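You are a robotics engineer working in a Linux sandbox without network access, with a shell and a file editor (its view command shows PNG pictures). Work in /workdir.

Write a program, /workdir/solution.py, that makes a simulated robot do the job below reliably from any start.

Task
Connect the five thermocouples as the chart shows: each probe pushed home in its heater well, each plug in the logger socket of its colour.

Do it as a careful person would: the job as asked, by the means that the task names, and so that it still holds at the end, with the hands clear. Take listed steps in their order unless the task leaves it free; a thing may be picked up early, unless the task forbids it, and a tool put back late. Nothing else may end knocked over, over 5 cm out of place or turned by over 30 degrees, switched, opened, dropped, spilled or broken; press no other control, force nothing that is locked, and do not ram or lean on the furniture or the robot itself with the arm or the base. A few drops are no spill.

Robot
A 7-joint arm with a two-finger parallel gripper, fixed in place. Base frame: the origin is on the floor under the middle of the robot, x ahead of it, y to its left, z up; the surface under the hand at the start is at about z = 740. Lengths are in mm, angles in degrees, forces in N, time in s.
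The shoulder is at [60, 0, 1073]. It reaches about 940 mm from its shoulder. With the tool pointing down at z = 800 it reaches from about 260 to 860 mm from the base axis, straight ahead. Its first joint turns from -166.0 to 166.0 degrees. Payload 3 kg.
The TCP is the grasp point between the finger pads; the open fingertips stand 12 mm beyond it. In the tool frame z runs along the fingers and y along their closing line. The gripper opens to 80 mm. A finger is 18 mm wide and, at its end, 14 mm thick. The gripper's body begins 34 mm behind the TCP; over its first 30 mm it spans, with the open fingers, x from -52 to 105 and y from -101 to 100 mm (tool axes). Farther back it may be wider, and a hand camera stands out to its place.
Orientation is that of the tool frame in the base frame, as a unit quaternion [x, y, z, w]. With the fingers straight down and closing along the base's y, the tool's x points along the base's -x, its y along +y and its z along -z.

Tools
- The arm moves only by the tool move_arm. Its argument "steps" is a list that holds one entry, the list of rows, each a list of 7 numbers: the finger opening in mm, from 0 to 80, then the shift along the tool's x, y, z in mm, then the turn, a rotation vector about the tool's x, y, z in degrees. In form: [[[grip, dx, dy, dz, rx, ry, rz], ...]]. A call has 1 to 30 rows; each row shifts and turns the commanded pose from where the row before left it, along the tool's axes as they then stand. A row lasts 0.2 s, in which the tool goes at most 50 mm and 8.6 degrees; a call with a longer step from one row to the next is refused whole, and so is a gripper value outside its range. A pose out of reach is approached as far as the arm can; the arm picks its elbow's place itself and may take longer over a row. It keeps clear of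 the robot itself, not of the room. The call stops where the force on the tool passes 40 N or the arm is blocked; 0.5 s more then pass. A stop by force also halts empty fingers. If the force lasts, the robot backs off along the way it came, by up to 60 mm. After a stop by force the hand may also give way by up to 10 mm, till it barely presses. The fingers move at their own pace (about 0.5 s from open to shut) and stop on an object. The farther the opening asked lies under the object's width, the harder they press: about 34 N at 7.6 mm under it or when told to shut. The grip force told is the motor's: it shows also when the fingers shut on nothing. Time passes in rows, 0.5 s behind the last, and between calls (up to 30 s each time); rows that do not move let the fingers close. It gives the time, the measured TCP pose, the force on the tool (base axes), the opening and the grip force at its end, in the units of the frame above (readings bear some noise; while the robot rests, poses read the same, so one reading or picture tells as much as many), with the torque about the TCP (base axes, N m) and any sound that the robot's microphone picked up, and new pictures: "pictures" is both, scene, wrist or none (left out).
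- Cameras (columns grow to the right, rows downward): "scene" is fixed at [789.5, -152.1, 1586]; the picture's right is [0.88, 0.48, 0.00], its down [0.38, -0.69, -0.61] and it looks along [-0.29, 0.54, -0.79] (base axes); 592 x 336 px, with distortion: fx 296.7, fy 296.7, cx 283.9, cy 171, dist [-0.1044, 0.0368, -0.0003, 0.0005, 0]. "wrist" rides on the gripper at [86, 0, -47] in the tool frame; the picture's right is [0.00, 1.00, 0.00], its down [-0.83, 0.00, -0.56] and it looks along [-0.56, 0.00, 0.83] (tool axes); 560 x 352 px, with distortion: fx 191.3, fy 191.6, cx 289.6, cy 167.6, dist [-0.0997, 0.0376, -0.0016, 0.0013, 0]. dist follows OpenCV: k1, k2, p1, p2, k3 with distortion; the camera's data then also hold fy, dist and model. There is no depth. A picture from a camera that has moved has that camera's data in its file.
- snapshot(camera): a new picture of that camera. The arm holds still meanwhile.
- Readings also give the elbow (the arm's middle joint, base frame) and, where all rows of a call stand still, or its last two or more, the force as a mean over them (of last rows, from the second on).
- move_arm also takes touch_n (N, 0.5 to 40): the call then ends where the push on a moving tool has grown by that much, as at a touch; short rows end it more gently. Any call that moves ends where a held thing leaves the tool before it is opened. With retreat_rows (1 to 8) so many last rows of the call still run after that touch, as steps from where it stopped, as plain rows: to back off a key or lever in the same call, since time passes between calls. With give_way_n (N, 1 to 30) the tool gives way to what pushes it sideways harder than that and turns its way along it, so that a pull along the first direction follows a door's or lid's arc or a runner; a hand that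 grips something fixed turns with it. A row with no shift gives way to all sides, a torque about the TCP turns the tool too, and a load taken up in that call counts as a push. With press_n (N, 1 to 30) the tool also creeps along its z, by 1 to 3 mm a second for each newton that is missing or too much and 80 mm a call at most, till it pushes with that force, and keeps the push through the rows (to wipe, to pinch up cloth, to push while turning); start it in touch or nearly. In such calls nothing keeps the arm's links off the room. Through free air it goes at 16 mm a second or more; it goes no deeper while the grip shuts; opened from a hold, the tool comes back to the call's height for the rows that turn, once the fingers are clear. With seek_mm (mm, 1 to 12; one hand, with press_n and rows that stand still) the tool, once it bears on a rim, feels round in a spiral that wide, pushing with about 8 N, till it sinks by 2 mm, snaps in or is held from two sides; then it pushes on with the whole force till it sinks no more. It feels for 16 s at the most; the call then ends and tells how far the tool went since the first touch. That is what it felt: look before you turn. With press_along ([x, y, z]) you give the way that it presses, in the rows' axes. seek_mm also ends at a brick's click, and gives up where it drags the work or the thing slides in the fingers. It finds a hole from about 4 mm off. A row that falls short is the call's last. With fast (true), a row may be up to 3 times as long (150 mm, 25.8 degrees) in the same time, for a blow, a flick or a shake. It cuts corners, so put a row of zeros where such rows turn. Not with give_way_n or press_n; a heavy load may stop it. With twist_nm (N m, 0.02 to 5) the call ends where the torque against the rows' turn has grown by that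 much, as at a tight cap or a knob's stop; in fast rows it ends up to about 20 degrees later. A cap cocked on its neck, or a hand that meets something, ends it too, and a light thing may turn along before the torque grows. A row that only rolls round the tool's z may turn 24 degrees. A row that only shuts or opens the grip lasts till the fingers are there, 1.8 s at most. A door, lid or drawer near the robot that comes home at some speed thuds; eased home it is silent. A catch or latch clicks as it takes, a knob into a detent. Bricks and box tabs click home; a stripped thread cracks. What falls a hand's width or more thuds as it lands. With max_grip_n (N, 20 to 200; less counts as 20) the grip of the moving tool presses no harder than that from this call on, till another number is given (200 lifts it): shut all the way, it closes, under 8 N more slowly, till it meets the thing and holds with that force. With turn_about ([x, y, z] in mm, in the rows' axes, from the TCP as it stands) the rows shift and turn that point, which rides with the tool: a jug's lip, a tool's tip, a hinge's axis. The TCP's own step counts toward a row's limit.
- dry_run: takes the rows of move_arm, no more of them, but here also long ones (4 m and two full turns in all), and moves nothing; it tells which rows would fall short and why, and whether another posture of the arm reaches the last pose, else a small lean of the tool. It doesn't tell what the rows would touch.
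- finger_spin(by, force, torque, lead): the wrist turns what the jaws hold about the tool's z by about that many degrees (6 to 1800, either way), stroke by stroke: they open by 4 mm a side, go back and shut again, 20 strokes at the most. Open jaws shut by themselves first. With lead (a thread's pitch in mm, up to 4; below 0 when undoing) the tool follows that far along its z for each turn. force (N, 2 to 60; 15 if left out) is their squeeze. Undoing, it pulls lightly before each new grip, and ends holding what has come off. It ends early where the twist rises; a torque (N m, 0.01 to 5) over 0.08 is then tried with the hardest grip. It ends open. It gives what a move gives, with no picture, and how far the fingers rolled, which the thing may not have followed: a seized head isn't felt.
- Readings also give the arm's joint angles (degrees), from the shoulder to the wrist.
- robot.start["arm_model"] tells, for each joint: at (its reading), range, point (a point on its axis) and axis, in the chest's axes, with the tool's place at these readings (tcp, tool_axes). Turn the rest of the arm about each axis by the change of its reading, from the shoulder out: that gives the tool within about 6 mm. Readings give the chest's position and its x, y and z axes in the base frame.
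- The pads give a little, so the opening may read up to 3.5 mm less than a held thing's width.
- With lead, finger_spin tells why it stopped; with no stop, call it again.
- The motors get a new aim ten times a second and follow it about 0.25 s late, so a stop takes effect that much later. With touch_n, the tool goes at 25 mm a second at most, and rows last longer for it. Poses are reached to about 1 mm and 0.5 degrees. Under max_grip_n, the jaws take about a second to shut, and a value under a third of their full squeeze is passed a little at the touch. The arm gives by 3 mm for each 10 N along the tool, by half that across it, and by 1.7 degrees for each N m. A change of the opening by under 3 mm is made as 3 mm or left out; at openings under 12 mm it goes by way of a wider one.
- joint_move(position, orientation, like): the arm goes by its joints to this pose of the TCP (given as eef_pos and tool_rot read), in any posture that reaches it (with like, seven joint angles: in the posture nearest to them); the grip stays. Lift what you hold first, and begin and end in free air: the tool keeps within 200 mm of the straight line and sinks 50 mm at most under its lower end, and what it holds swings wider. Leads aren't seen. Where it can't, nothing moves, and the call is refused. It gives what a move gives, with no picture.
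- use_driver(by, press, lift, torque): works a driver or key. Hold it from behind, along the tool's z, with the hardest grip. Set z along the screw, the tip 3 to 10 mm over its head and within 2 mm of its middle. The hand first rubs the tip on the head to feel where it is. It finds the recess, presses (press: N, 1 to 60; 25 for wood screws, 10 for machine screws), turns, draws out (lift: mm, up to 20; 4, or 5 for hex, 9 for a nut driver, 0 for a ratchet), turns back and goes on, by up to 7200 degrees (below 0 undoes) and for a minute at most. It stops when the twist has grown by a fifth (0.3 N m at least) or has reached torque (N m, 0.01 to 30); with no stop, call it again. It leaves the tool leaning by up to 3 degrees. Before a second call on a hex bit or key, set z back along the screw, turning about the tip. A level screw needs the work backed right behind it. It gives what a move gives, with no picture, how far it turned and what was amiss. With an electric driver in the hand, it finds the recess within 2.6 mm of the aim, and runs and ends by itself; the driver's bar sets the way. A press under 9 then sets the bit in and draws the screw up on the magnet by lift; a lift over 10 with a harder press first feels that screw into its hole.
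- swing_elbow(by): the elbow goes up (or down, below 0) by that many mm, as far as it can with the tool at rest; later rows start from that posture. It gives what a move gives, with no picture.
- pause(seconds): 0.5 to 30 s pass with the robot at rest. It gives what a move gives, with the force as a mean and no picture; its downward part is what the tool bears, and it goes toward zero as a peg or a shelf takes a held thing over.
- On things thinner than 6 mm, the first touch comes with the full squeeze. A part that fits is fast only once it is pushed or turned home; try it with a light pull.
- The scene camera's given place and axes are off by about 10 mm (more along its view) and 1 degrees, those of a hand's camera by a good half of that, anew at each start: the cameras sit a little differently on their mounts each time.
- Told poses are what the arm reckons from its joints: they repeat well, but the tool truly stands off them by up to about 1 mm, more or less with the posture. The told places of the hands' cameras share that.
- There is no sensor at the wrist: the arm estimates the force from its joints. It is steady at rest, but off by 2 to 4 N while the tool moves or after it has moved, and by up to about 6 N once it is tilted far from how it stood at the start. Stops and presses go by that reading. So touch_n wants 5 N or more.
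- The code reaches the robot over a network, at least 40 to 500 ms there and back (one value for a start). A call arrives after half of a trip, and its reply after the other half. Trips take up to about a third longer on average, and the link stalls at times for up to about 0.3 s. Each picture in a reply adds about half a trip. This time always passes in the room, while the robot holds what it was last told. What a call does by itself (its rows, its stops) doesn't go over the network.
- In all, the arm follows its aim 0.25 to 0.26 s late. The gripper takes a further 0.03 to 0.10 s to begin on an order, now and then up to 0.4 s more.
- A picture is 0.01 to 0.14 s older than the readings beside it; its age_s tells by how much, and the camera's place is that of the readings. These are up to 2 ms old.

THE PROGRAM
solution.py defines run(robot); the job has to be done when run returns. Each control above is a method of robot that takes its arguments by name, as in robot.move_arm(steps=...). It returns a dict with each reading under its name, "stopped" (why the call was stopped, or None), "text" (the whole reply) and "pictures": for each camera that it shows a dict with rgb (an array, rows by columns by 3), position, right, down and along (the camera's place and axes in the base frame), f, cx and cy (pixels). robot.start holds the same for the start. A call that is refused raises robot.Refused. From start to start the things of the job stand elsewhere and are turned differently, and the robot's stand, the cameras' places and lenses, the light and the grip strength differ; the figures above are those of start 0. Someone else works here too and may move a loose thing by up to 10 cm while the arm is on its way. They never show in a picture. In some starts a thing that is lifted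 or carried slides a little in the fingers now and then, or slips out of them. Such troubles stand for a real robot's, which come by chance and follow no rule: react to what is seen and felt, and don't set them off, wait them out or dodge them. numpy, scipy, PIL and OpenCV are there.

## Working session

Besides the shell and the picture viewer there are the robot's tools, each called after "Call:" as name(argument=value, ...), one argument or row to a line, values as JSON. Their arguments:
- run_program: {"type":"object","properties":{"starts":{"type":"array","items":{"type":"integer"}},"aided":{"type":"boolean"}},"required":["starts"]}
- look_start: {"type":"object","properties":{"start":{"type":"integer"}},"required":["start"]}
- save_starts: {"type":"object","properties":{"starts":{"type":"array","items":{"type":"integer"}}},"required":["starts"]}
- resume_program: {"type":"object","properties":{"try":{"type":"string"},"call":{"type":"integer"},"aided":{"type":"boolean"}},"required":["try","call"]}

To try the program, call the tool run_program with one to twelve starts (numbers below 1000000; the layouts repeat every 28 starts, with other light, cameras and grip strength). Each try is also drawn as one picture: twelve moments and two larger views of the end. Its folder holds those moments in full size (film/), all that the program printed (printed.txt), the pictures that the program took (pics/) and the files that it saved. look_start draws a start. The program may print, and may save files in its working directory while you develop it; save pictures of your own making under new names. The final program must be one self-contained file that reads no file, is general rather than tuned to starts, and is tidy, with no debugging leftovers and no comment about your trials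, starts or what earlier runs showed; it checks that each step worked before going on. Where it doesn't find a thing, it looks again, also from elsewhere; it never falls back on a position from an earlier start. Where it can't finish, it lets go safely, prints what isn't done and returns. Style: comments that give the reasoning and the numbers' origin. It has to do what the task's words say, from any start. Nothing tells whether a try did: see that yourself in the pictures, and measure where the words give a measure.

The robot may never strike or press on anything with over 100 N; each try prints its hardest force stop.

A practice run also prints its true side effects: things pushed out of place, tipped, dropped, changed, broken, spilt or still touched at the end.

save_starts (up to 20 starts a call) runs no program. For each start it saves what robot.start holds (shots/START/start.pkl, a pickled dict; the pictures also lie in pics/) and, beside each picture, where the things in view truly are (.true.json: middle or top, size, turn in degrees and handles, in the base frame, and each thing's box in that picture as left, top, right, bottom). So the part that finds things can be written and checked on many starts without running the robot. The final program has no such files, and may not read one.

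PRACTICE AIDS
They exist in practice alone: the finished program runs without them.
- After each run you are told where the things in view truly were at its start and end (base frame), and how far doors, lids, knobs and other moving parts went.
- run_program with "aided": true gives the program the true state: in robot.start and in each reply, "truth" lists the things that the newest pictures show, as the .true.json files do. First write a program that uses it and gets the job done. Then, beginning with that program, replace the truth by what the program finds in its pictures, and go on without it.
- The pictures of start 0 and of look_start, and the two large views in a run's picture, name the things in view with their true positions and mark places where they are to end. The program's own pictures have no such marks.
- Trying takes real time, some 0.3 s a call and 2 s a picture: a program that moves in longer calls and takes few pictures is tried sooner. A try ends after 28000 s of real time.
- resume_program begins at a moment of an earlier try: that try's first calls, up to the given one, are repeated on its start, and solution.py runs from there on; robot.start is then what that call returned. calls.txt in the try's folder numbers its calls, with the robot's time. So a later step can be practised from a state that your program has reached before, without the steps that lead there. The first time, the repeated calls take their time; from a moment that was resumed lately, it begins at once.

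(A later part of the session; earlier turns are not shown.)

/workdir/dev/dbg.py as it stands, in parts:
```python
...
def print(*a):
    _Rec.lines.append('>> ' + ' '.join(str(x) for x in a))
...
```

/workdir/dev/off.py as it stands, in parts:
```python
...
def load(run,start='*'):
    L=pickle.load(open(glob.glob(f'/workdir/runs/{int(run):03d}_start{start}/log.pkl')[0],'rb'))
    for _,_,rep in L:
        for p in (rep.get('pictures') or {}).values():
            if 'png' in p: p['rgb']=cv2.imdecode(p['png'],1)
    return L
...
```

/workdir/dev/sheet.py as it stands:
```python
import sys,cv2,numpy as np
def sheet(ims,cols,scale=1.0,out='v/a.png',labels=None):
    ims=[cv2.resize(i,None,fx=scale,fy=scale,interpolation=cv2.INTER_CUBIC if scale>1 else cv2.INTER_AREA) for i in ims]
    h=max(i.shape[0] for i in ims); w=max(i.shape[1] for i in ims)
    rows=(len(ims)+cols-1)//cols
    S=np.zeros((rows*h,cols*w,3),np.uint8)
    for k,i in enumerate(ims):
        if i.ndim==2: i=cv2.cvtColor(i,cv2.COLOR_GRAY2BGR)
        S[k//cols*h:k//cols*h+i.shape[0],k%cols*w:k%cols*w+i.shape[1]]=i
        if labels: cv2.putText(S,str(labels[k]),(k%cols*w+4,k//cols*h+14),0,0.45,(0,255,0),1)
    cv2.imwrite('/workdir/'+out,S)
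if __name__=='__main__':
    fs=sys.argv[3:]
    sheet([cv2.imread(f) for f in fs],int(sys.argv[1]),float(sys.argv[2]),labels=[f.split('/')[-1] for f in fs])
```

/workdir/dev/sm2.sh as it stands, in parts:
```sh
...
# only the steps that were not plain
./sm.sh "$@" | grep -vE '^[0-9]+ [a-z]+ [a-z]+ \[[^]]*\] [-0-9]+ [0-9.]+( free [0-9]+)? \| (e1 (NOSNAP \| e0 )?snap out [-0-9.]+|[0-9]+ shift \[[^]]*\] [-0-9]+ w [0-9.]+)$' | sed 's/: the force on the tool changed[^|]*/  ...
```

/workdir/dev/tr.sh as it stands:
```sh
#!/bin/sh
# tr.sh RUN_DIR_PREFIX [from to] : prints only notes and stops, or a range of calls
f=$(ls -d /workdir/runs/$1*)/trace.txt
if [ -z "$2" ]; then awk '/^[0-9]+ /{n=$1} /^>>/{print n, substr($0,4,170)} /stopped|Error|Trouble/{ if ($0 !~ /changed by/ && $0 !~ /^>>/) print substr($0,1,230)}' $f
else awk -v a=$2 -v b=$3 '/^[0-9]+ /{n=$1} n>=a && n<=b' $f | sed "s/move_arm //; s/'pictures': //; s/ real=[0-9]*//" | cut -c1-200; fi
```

View /workdir/v/a.png

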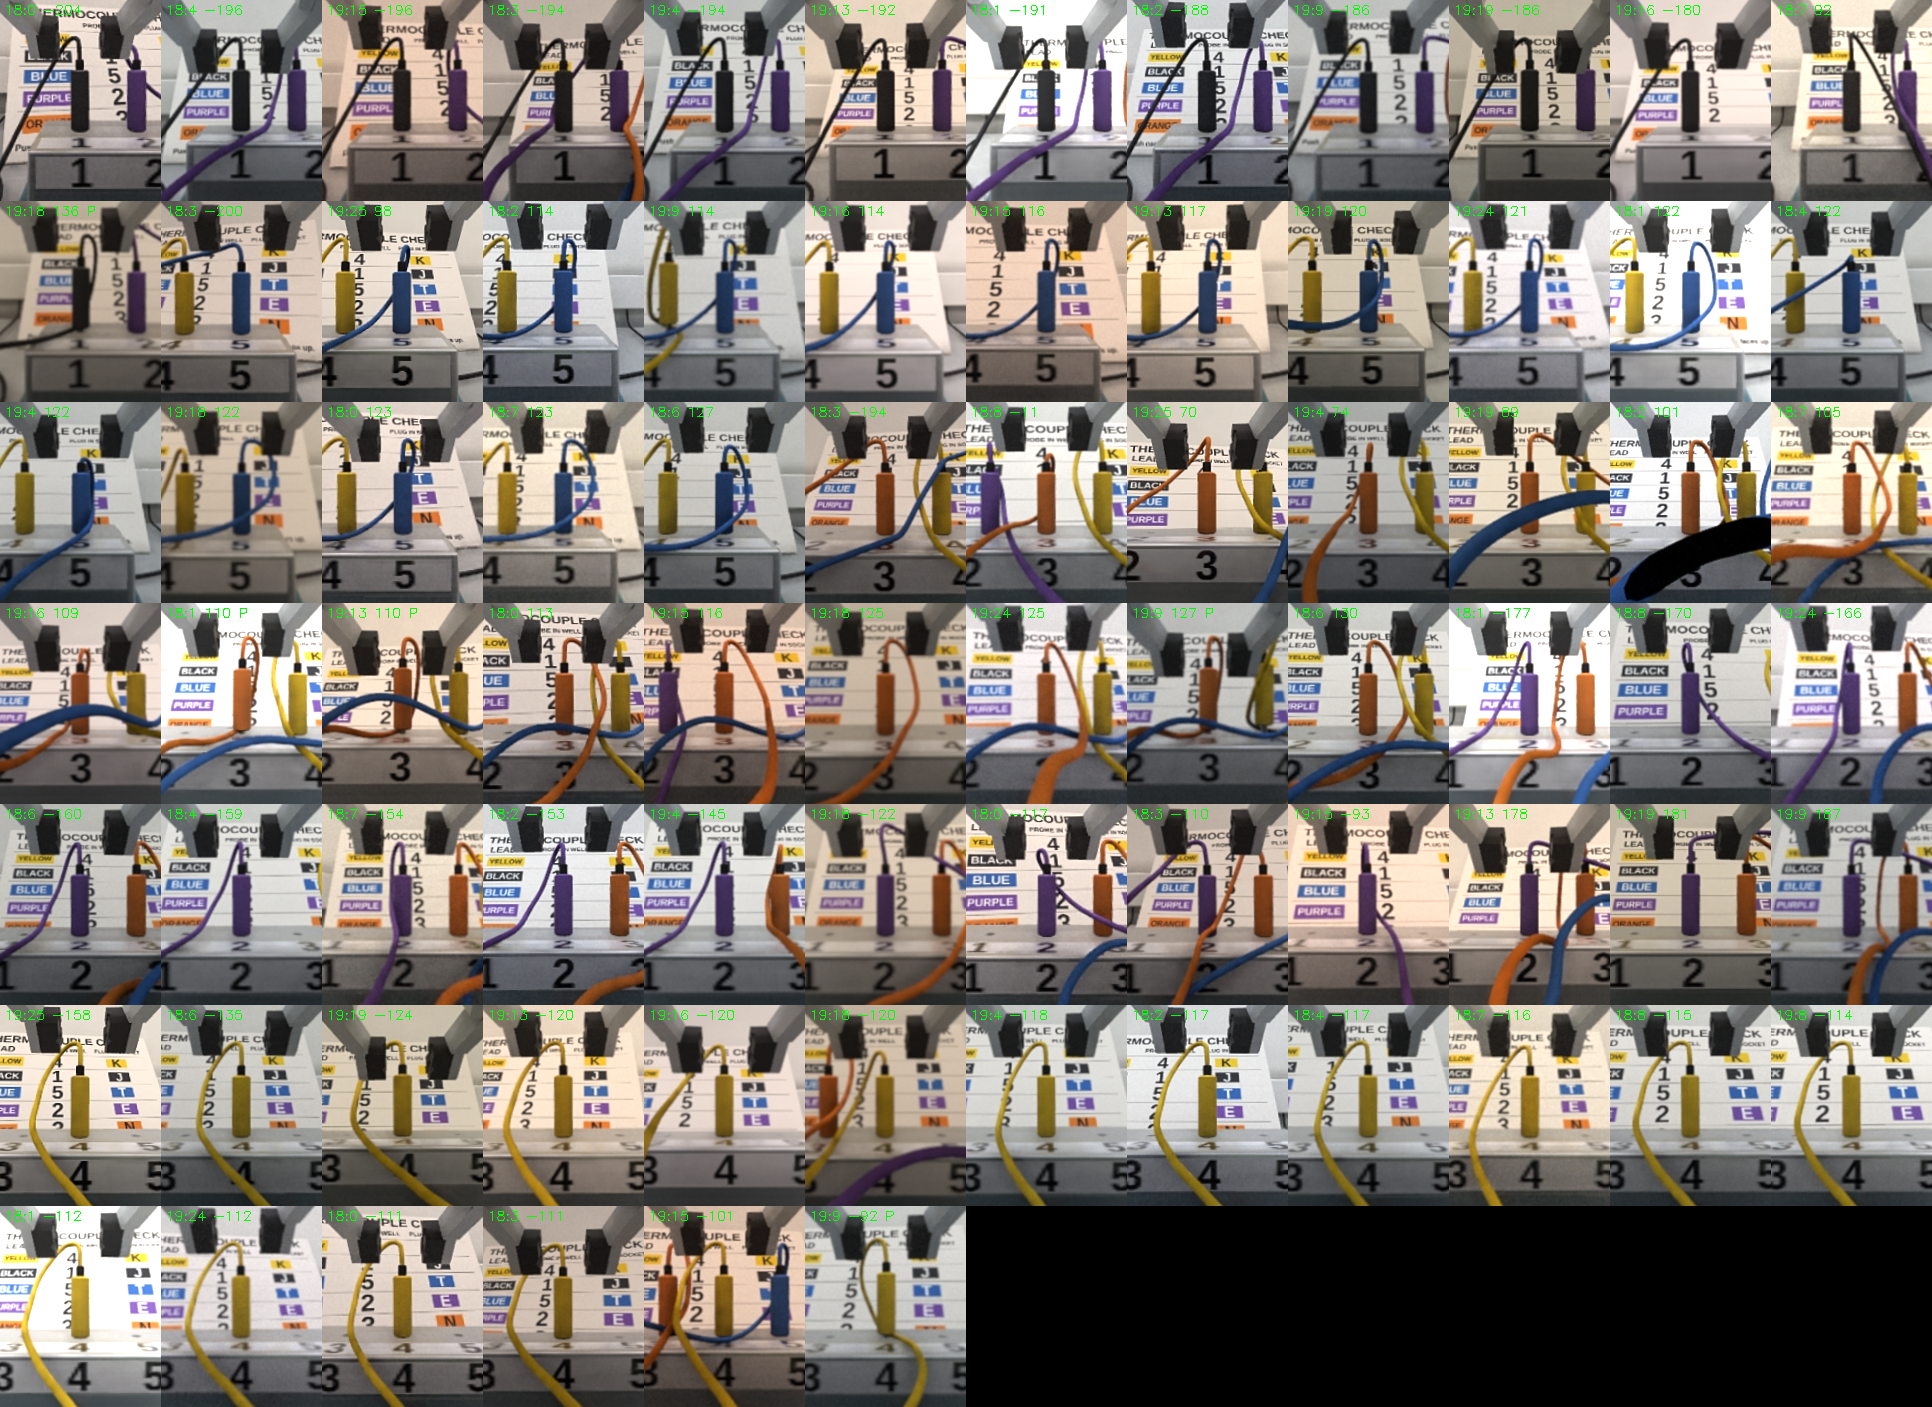

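```bash
cd /workdir/dev && python3 - <<'E'
import pickle
O=pickle.load(open('cache/ins.pkl','rb'))
print('clean',[(o[8],o[7]) for o in O if o[6]<838.5].__repr__().replace("'",'').replace(' ',''))
print('pinch',[(o[0],o[2],o[3],o[4],o[8],o[7]) for o in O if o[6]>838.5])
print([(o[2],o[3],o[4],o[7]) for o in O if o[0]=='black'])
E
./tr.sh 019_start9 399 456 | grep -E "^>>|snap|pop|limit" | sed 's/ q=\[[^]]*\]//; s/the force on the tool//' | cut -c1-150
```

```text
clean [([0.2],0.25),([0.0],0.0),([0.4],0.2),([-0.2],-0.5),([-0.0],-0.2),([0.3],0.0),([19.6,-0.4],0.25),([0.2],-0.25),([-0.0],-1.5),([-0.3],0.5),([0.0],-0.5),([-0.5],-0.5),([0.1],-0.5),([-0.0],0.0),([-0.0],2.5),([0.3],-0.5),([-0.2],1.8),([0.3],0.5),([0.5],0.2),([0.2],0.0),([-0.4],0.5),([0.2],0.25),([-0.9],-0.5),([-1.1],-0.5),([1.2],-0.8),([-0.9],0.25),([0.6],-0.25),([-0.5],0.0),([0.2],-0.5),([0.4],0.0),([-1.1],0.5),([-1.0],0.0),([1.0],0.5),([-0.7],0.25),([0.2],-0.75),([-0.3],0.2),([-0.9],-0.25),([0.1],0.8),([1.3],-0.5),([-0.1],0.0),([-1.0],-0.25),([0.3],-0.25),([-0.6],0.75),([-0.4],0.0),([-0.1],0.0),([1.0],-0.5),([1.1],-0.25),([0.9],0.25),([0.8],-0.2),([0.6],-0.2),([1.6],-0.25),([-1.3],-0.5),([0.5],1.0),([0.1],0.8),([-1.2],0.5),([0.7],-0.5),([0.8],0.0),([0.1],-0.25),([-1.6],0.8),([-0.9],0.2),([-0.3],0.5),([0.2],-0.5),([1.1],-0.2),([-0.1],0.0),([1.3],-0.25),([-0.5],-0.75),([-0.3],0.0),([-0.9],0.2),([-0.1],0.0),([0.4],0.5),([1.1],0.25),([-1.0],-0.25),([0.9],0.8)]
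pinch [('black', 19, 18, 332, [4.2], '-2.2'), ('orange', 18, 1, 196, [0.6], '3.75'), ('orange', 19, 13, 209, [4.5, 2.3], '4.2'), ('orange', 19, 9, 273, [3.8, -1.2], '3.5'), ('yellow', 19, 9, 176, [3.6, 0.0], '2.8')]
[(18, 0, 265, '0.25'), (18, 4, 352, '0.0'), (19, 15, 345, '0.2'), (18, 3, 415, '-0.5'), (19, 4, 319, '-0.2'), (19, 13, 274, '0.0'), (18, 1, 272, '0.25'), (18, 2, 323, '-0.25'), (19, 9, 415, '-1.5'), (19, 19, 375, '0.5'), (19, 16, 377, '-0.5'), (18, 7, 277, '-0.5'), (19, 18, 332, '-2.2')]
>> == black probe [-81. 141.   7.] 6 0.86 free 200.0 T[1 0 0] y-39.0 t90
>> hover 0.65 [ 0.6 -0.8 -0. ] 0.2
>> held T[1 0 0] y-39.0 t90
>> held T[0 0 1] y136.0 t1
>> entered 0 0 19.7 [-2.2  0.3 -1.6]
413 n=22 {'both', 'touch_n': 22} t=1071.2 p=[537.7, 486.2, 854.8] F=[-1.0, -0.9, 1.5] w=12.6 snap stopped in row 21:  changed by as much as w
>> pushed -0.0 [-1.5  0.1 -1.3] snap
>> out -1.5 T[0 0 0] y136.0 t0
>> inspect black plug [0.0]
>> inspect purple plug [-0.25]
>> inspect orange plug [-1.0]
>> inspect blue plug [0.25]
>> inspect yellow plug [0.0]
>> inspect yellow probe [-2.25, -0.25]
>> inspect blue probe [0.5, 0.75]
>> inspect orange probe [-1.0, -1.25]
>> inspect purple probe [0.75, -1.0]
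>> inspect black probe [1.0, 2.25]
>> out 8.8 T[-6  0  0] y142.0 t0
>> pushed -2.9 [ 2.   0.8 -0.6] 
>> pushed -3.4 [-14.5   2.2  -8.1] 
>> out 3.2 T[-3  0  0] y-123.0 t0
>> pushed 0.2 [-4.2  0.8 -0.9] 
>> pushed -0.5 [-26.4   4.   -8.3] 
>> out 2.5 T[-3  0  0] y127.0 t0
452 n=25 {'both', 'touch_n': 22} t=1181.8 p=[633.0, 403.5, 868.4] F=[-2.3, 0.2, -3.4] w=12.9 snap stopped in row 25:  changed by as much as was ask
>> pushed -3.0 [ 3.4  1.8 -1.5] snap
>> out -0.2 T[0 0 0] y30.0 t0
>> All five thermocouples are connected.
```

```bash
cd /workdir/dev && python3 - <<'E'
from off import *
L=load(19,9)
for i in (184,185,186):
    print(i,np.round(np.sum(L[i][1]['steps'][0],0)[1:],1),L[i][2]['text'][:420].replace('\n',' | '),'\n')
L=load(19,24)
for i in (239,240,241):
    print(i,np.round(np.sum(L[i][1]['steps'][0],0)[1:],1),L[i][2]['text'][:420].replace('\n',' | '),'\n')
E
grep -c " pop" ../runs/01[89]*/trace.txt | grep -v ":0"; grep -h " pop" ../runs/01[89]*/trace.txt | cut -c1-140; cat ../runs/01[3489]*/trace.txt | grep -oE "\] [a-z ,;]+ (stopped|$)" | sort | uniq -c
```

```text
184 [-0.   0.6 13.9 -0.3  0.3 -0. ] clock: 539.4 | eef_pos: [633.2, 403.9, 868.4] | tool_rot: [0.954, -0.299, 0.004, 0.0] | wrist_force: [-4.8, -5.1, 23.9] | wrist_torque: [-0.04, 0.21, -0.04] | gripper_width: 13.6 | grasp_force: 31.2 | joint angles: [20.3, 42.0, 18.2, 89.7, -16.1, 50.7, -100.8] | elbow: [304.1, 117.9, 1256.1] | joints allow a turn about the tool's z of: [250.0, -120.0] | chest position: [-0.6, -0.3, 1073.0] | chest axes: [[1.0, 0.0, 0.0006], [0.0, 1.0, 0.0 

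185 [0. 0. 0. 0. 0. 0.] clock: 541.3 | eef_pos: [633.0, 403.8, 868.8] | tool_rot: [0.954, -0.3, 0.004, 0.0] | wrist_force: [-1.2, -1.1, -1.0] | mean force: [-1.14, -1.17, -0.63] | wrist_torque: [-0.07, -0.04, -0.04] | gripper_width: 23.4 | grasp_force: 0.0 | joint angles: [20.2, 41.7, 18.2, 90.1, -16.1, 50.6, -100.8] | elbow: [302.9, 117.2, 1257.0] | joints allow a turn about the tool's z of: [250.0, -120.0] | chest position: [-0.1, -0.1, 1072.9] | chest axes: [[1 

186 [  0.  -0. -55.   0.   0.  -0.] clock: 543.3 | eef_pos: [631.1, 402.7, 908.8] | tool_rot: [0.954, -0.3, 0.002, 0.003] | wrist_force: [-0.3, -0.6, -0.8] | mean force: [-0.34, -0.57, -0.67] | wrist_torque: [-0.18, 0.15, -0.1] | gripper_width: 23.4 | grasp_force: 0.0 | joint angles: [19.5, 38.1, 19.3, 89.8, -15.0, 54.9, -101.4] | elbow: [292.0, 111.0, 1274.0] | joints allow a turn about the tool's z of: [250.0, -120.0] | chest position: [-0.1, -0.1, 1072.9] | chest axes: [[1 

239 [-1.130e+02 -8.000e-01  1.122e+02  1.000e-01 -1.000e-01  2.000e-01] clock: 771.3 | eef_pos: [437.9, 187.3, 810.2] | tool_rot: [0.904, 0.19, 0.375, -0.079] | wrist_force: [-0.8, 0.6, 0.7] | mean force: [-0.68, 0.28, -0.2] | wrist_torque: [0.15, -0.06, -0.13] | gripper_width: 28.3 | grasp_force: 0.0 | joint angles: [133.3, -30.0, -118.9, 152.9, -162.7, 34.2, -41.7] | elbow: [245.1, -90.9, 1326.9] | joints allow a turn about the tool's z of: [230.0, -170.0] | chest position: [-0.0, 0.1, 1072.9] | chest axes: [ 

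240 [-25.    1.8  26.7  -0.2  -0.1   0.1] clock: 773.4 | eef_pos: [440.4, 186.0, 774.3] | tool_rot: [0.905, 0.19, 0.372, -0.077] | wrist_force: [-0.5, -0.4, 1.0] | wrist_torque: [-0.01, 0.07, 0.27] | gripper_width: 28.3 | grasp_force: 0.0 | joint angles: [127.9, -47.5, -121.5, 151.7, -163.3, 41.8, -58.3] | elbow: [277.0, -164.0, 1253.9] | joints allow a turn about the tool's z of: [230.0, -150.0] | chest position: [-0.0, 0.1, 1072.9] | chest axes: [[1.0, 0.0, 0.0], [0.0, 1.0, 0.0 

241 [-13.5  -0.4  12.8  -0.    0.3   0.2] clock: 775.7 | eef_pos: [440.5, 187.3, 763.3] | tool_rot: [0.905, 0.187, 0.373, -0.078] | wrist_force: [0.4, 2.3, -1.2] | wrist_torque: [-0.17, -0.12, -0.02] | gripper_width: 28.3 | grasp_force: 0.1 | joint angles: [117.3, -65.0, -120.8, 152.3, -163.7, 48.2, -76.9] | elbow: [263.0, -238.1, 1168.1] | out of reach, approached as far as the arm can: row 7 (row 7: joint 5 at its end (1 is at the shoulder); short by 4.0 mm and 0.0 degrees) 

../runs/018_start1/trace.txt:1
../runs/018_start2/trace.txt:1
../runs/019_start16/trace.txt:1
../runs/019_start9/trace.txt:2
201 move_arm n=10 {'pictures': 'both'} t=600.0 real=941 p=[496.3, 538.9, 888.4] F=[0.7, -0.7, -1.7] w=13.4 q=[75, 41, -29, 91, 24, 54, -7] p
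212 move_arm n=22 {'pictures': 'both', 'twist_nm': 1.0} t=635.6 real=894 p=[697.1, 409.7, 889.5] F=[0.9, 0.3, -2.4] w=13.0 q=[40, 50, -11, 6
111 move_arm n=10 {'pictures': 'both'} t=325.7 real=573 p=[515.3, 346.5, 783.0] F=[1.0, 0.1, 0.7] w=24.0 q=[40, 32, -3, 121, 3, 26, -9] pop 
181 move_arm n=10 {'pictures': 'both'} t=526.0 real=936 p=[632.6, 403.6, 888.9] F=[-1.5, -0.7, -1.8] w=13.6 q=[33, 38, 1, 90, -1, 51, -9] po
278 move_arm n=10 {'pictures': 'both'} t=785.9 real=1503 p=[604.0, 433.2, 889.6] F=[-1.6, -0.1, -0.6] w=13.6 q=[47, 38, -11, 91, 9, 51, -11]
      5 ] pop 
     67 ] snap 
    242 ] snap stopped
      5 ] thud 
      1 ] thud stopped
      1 ] thud, thud 
```

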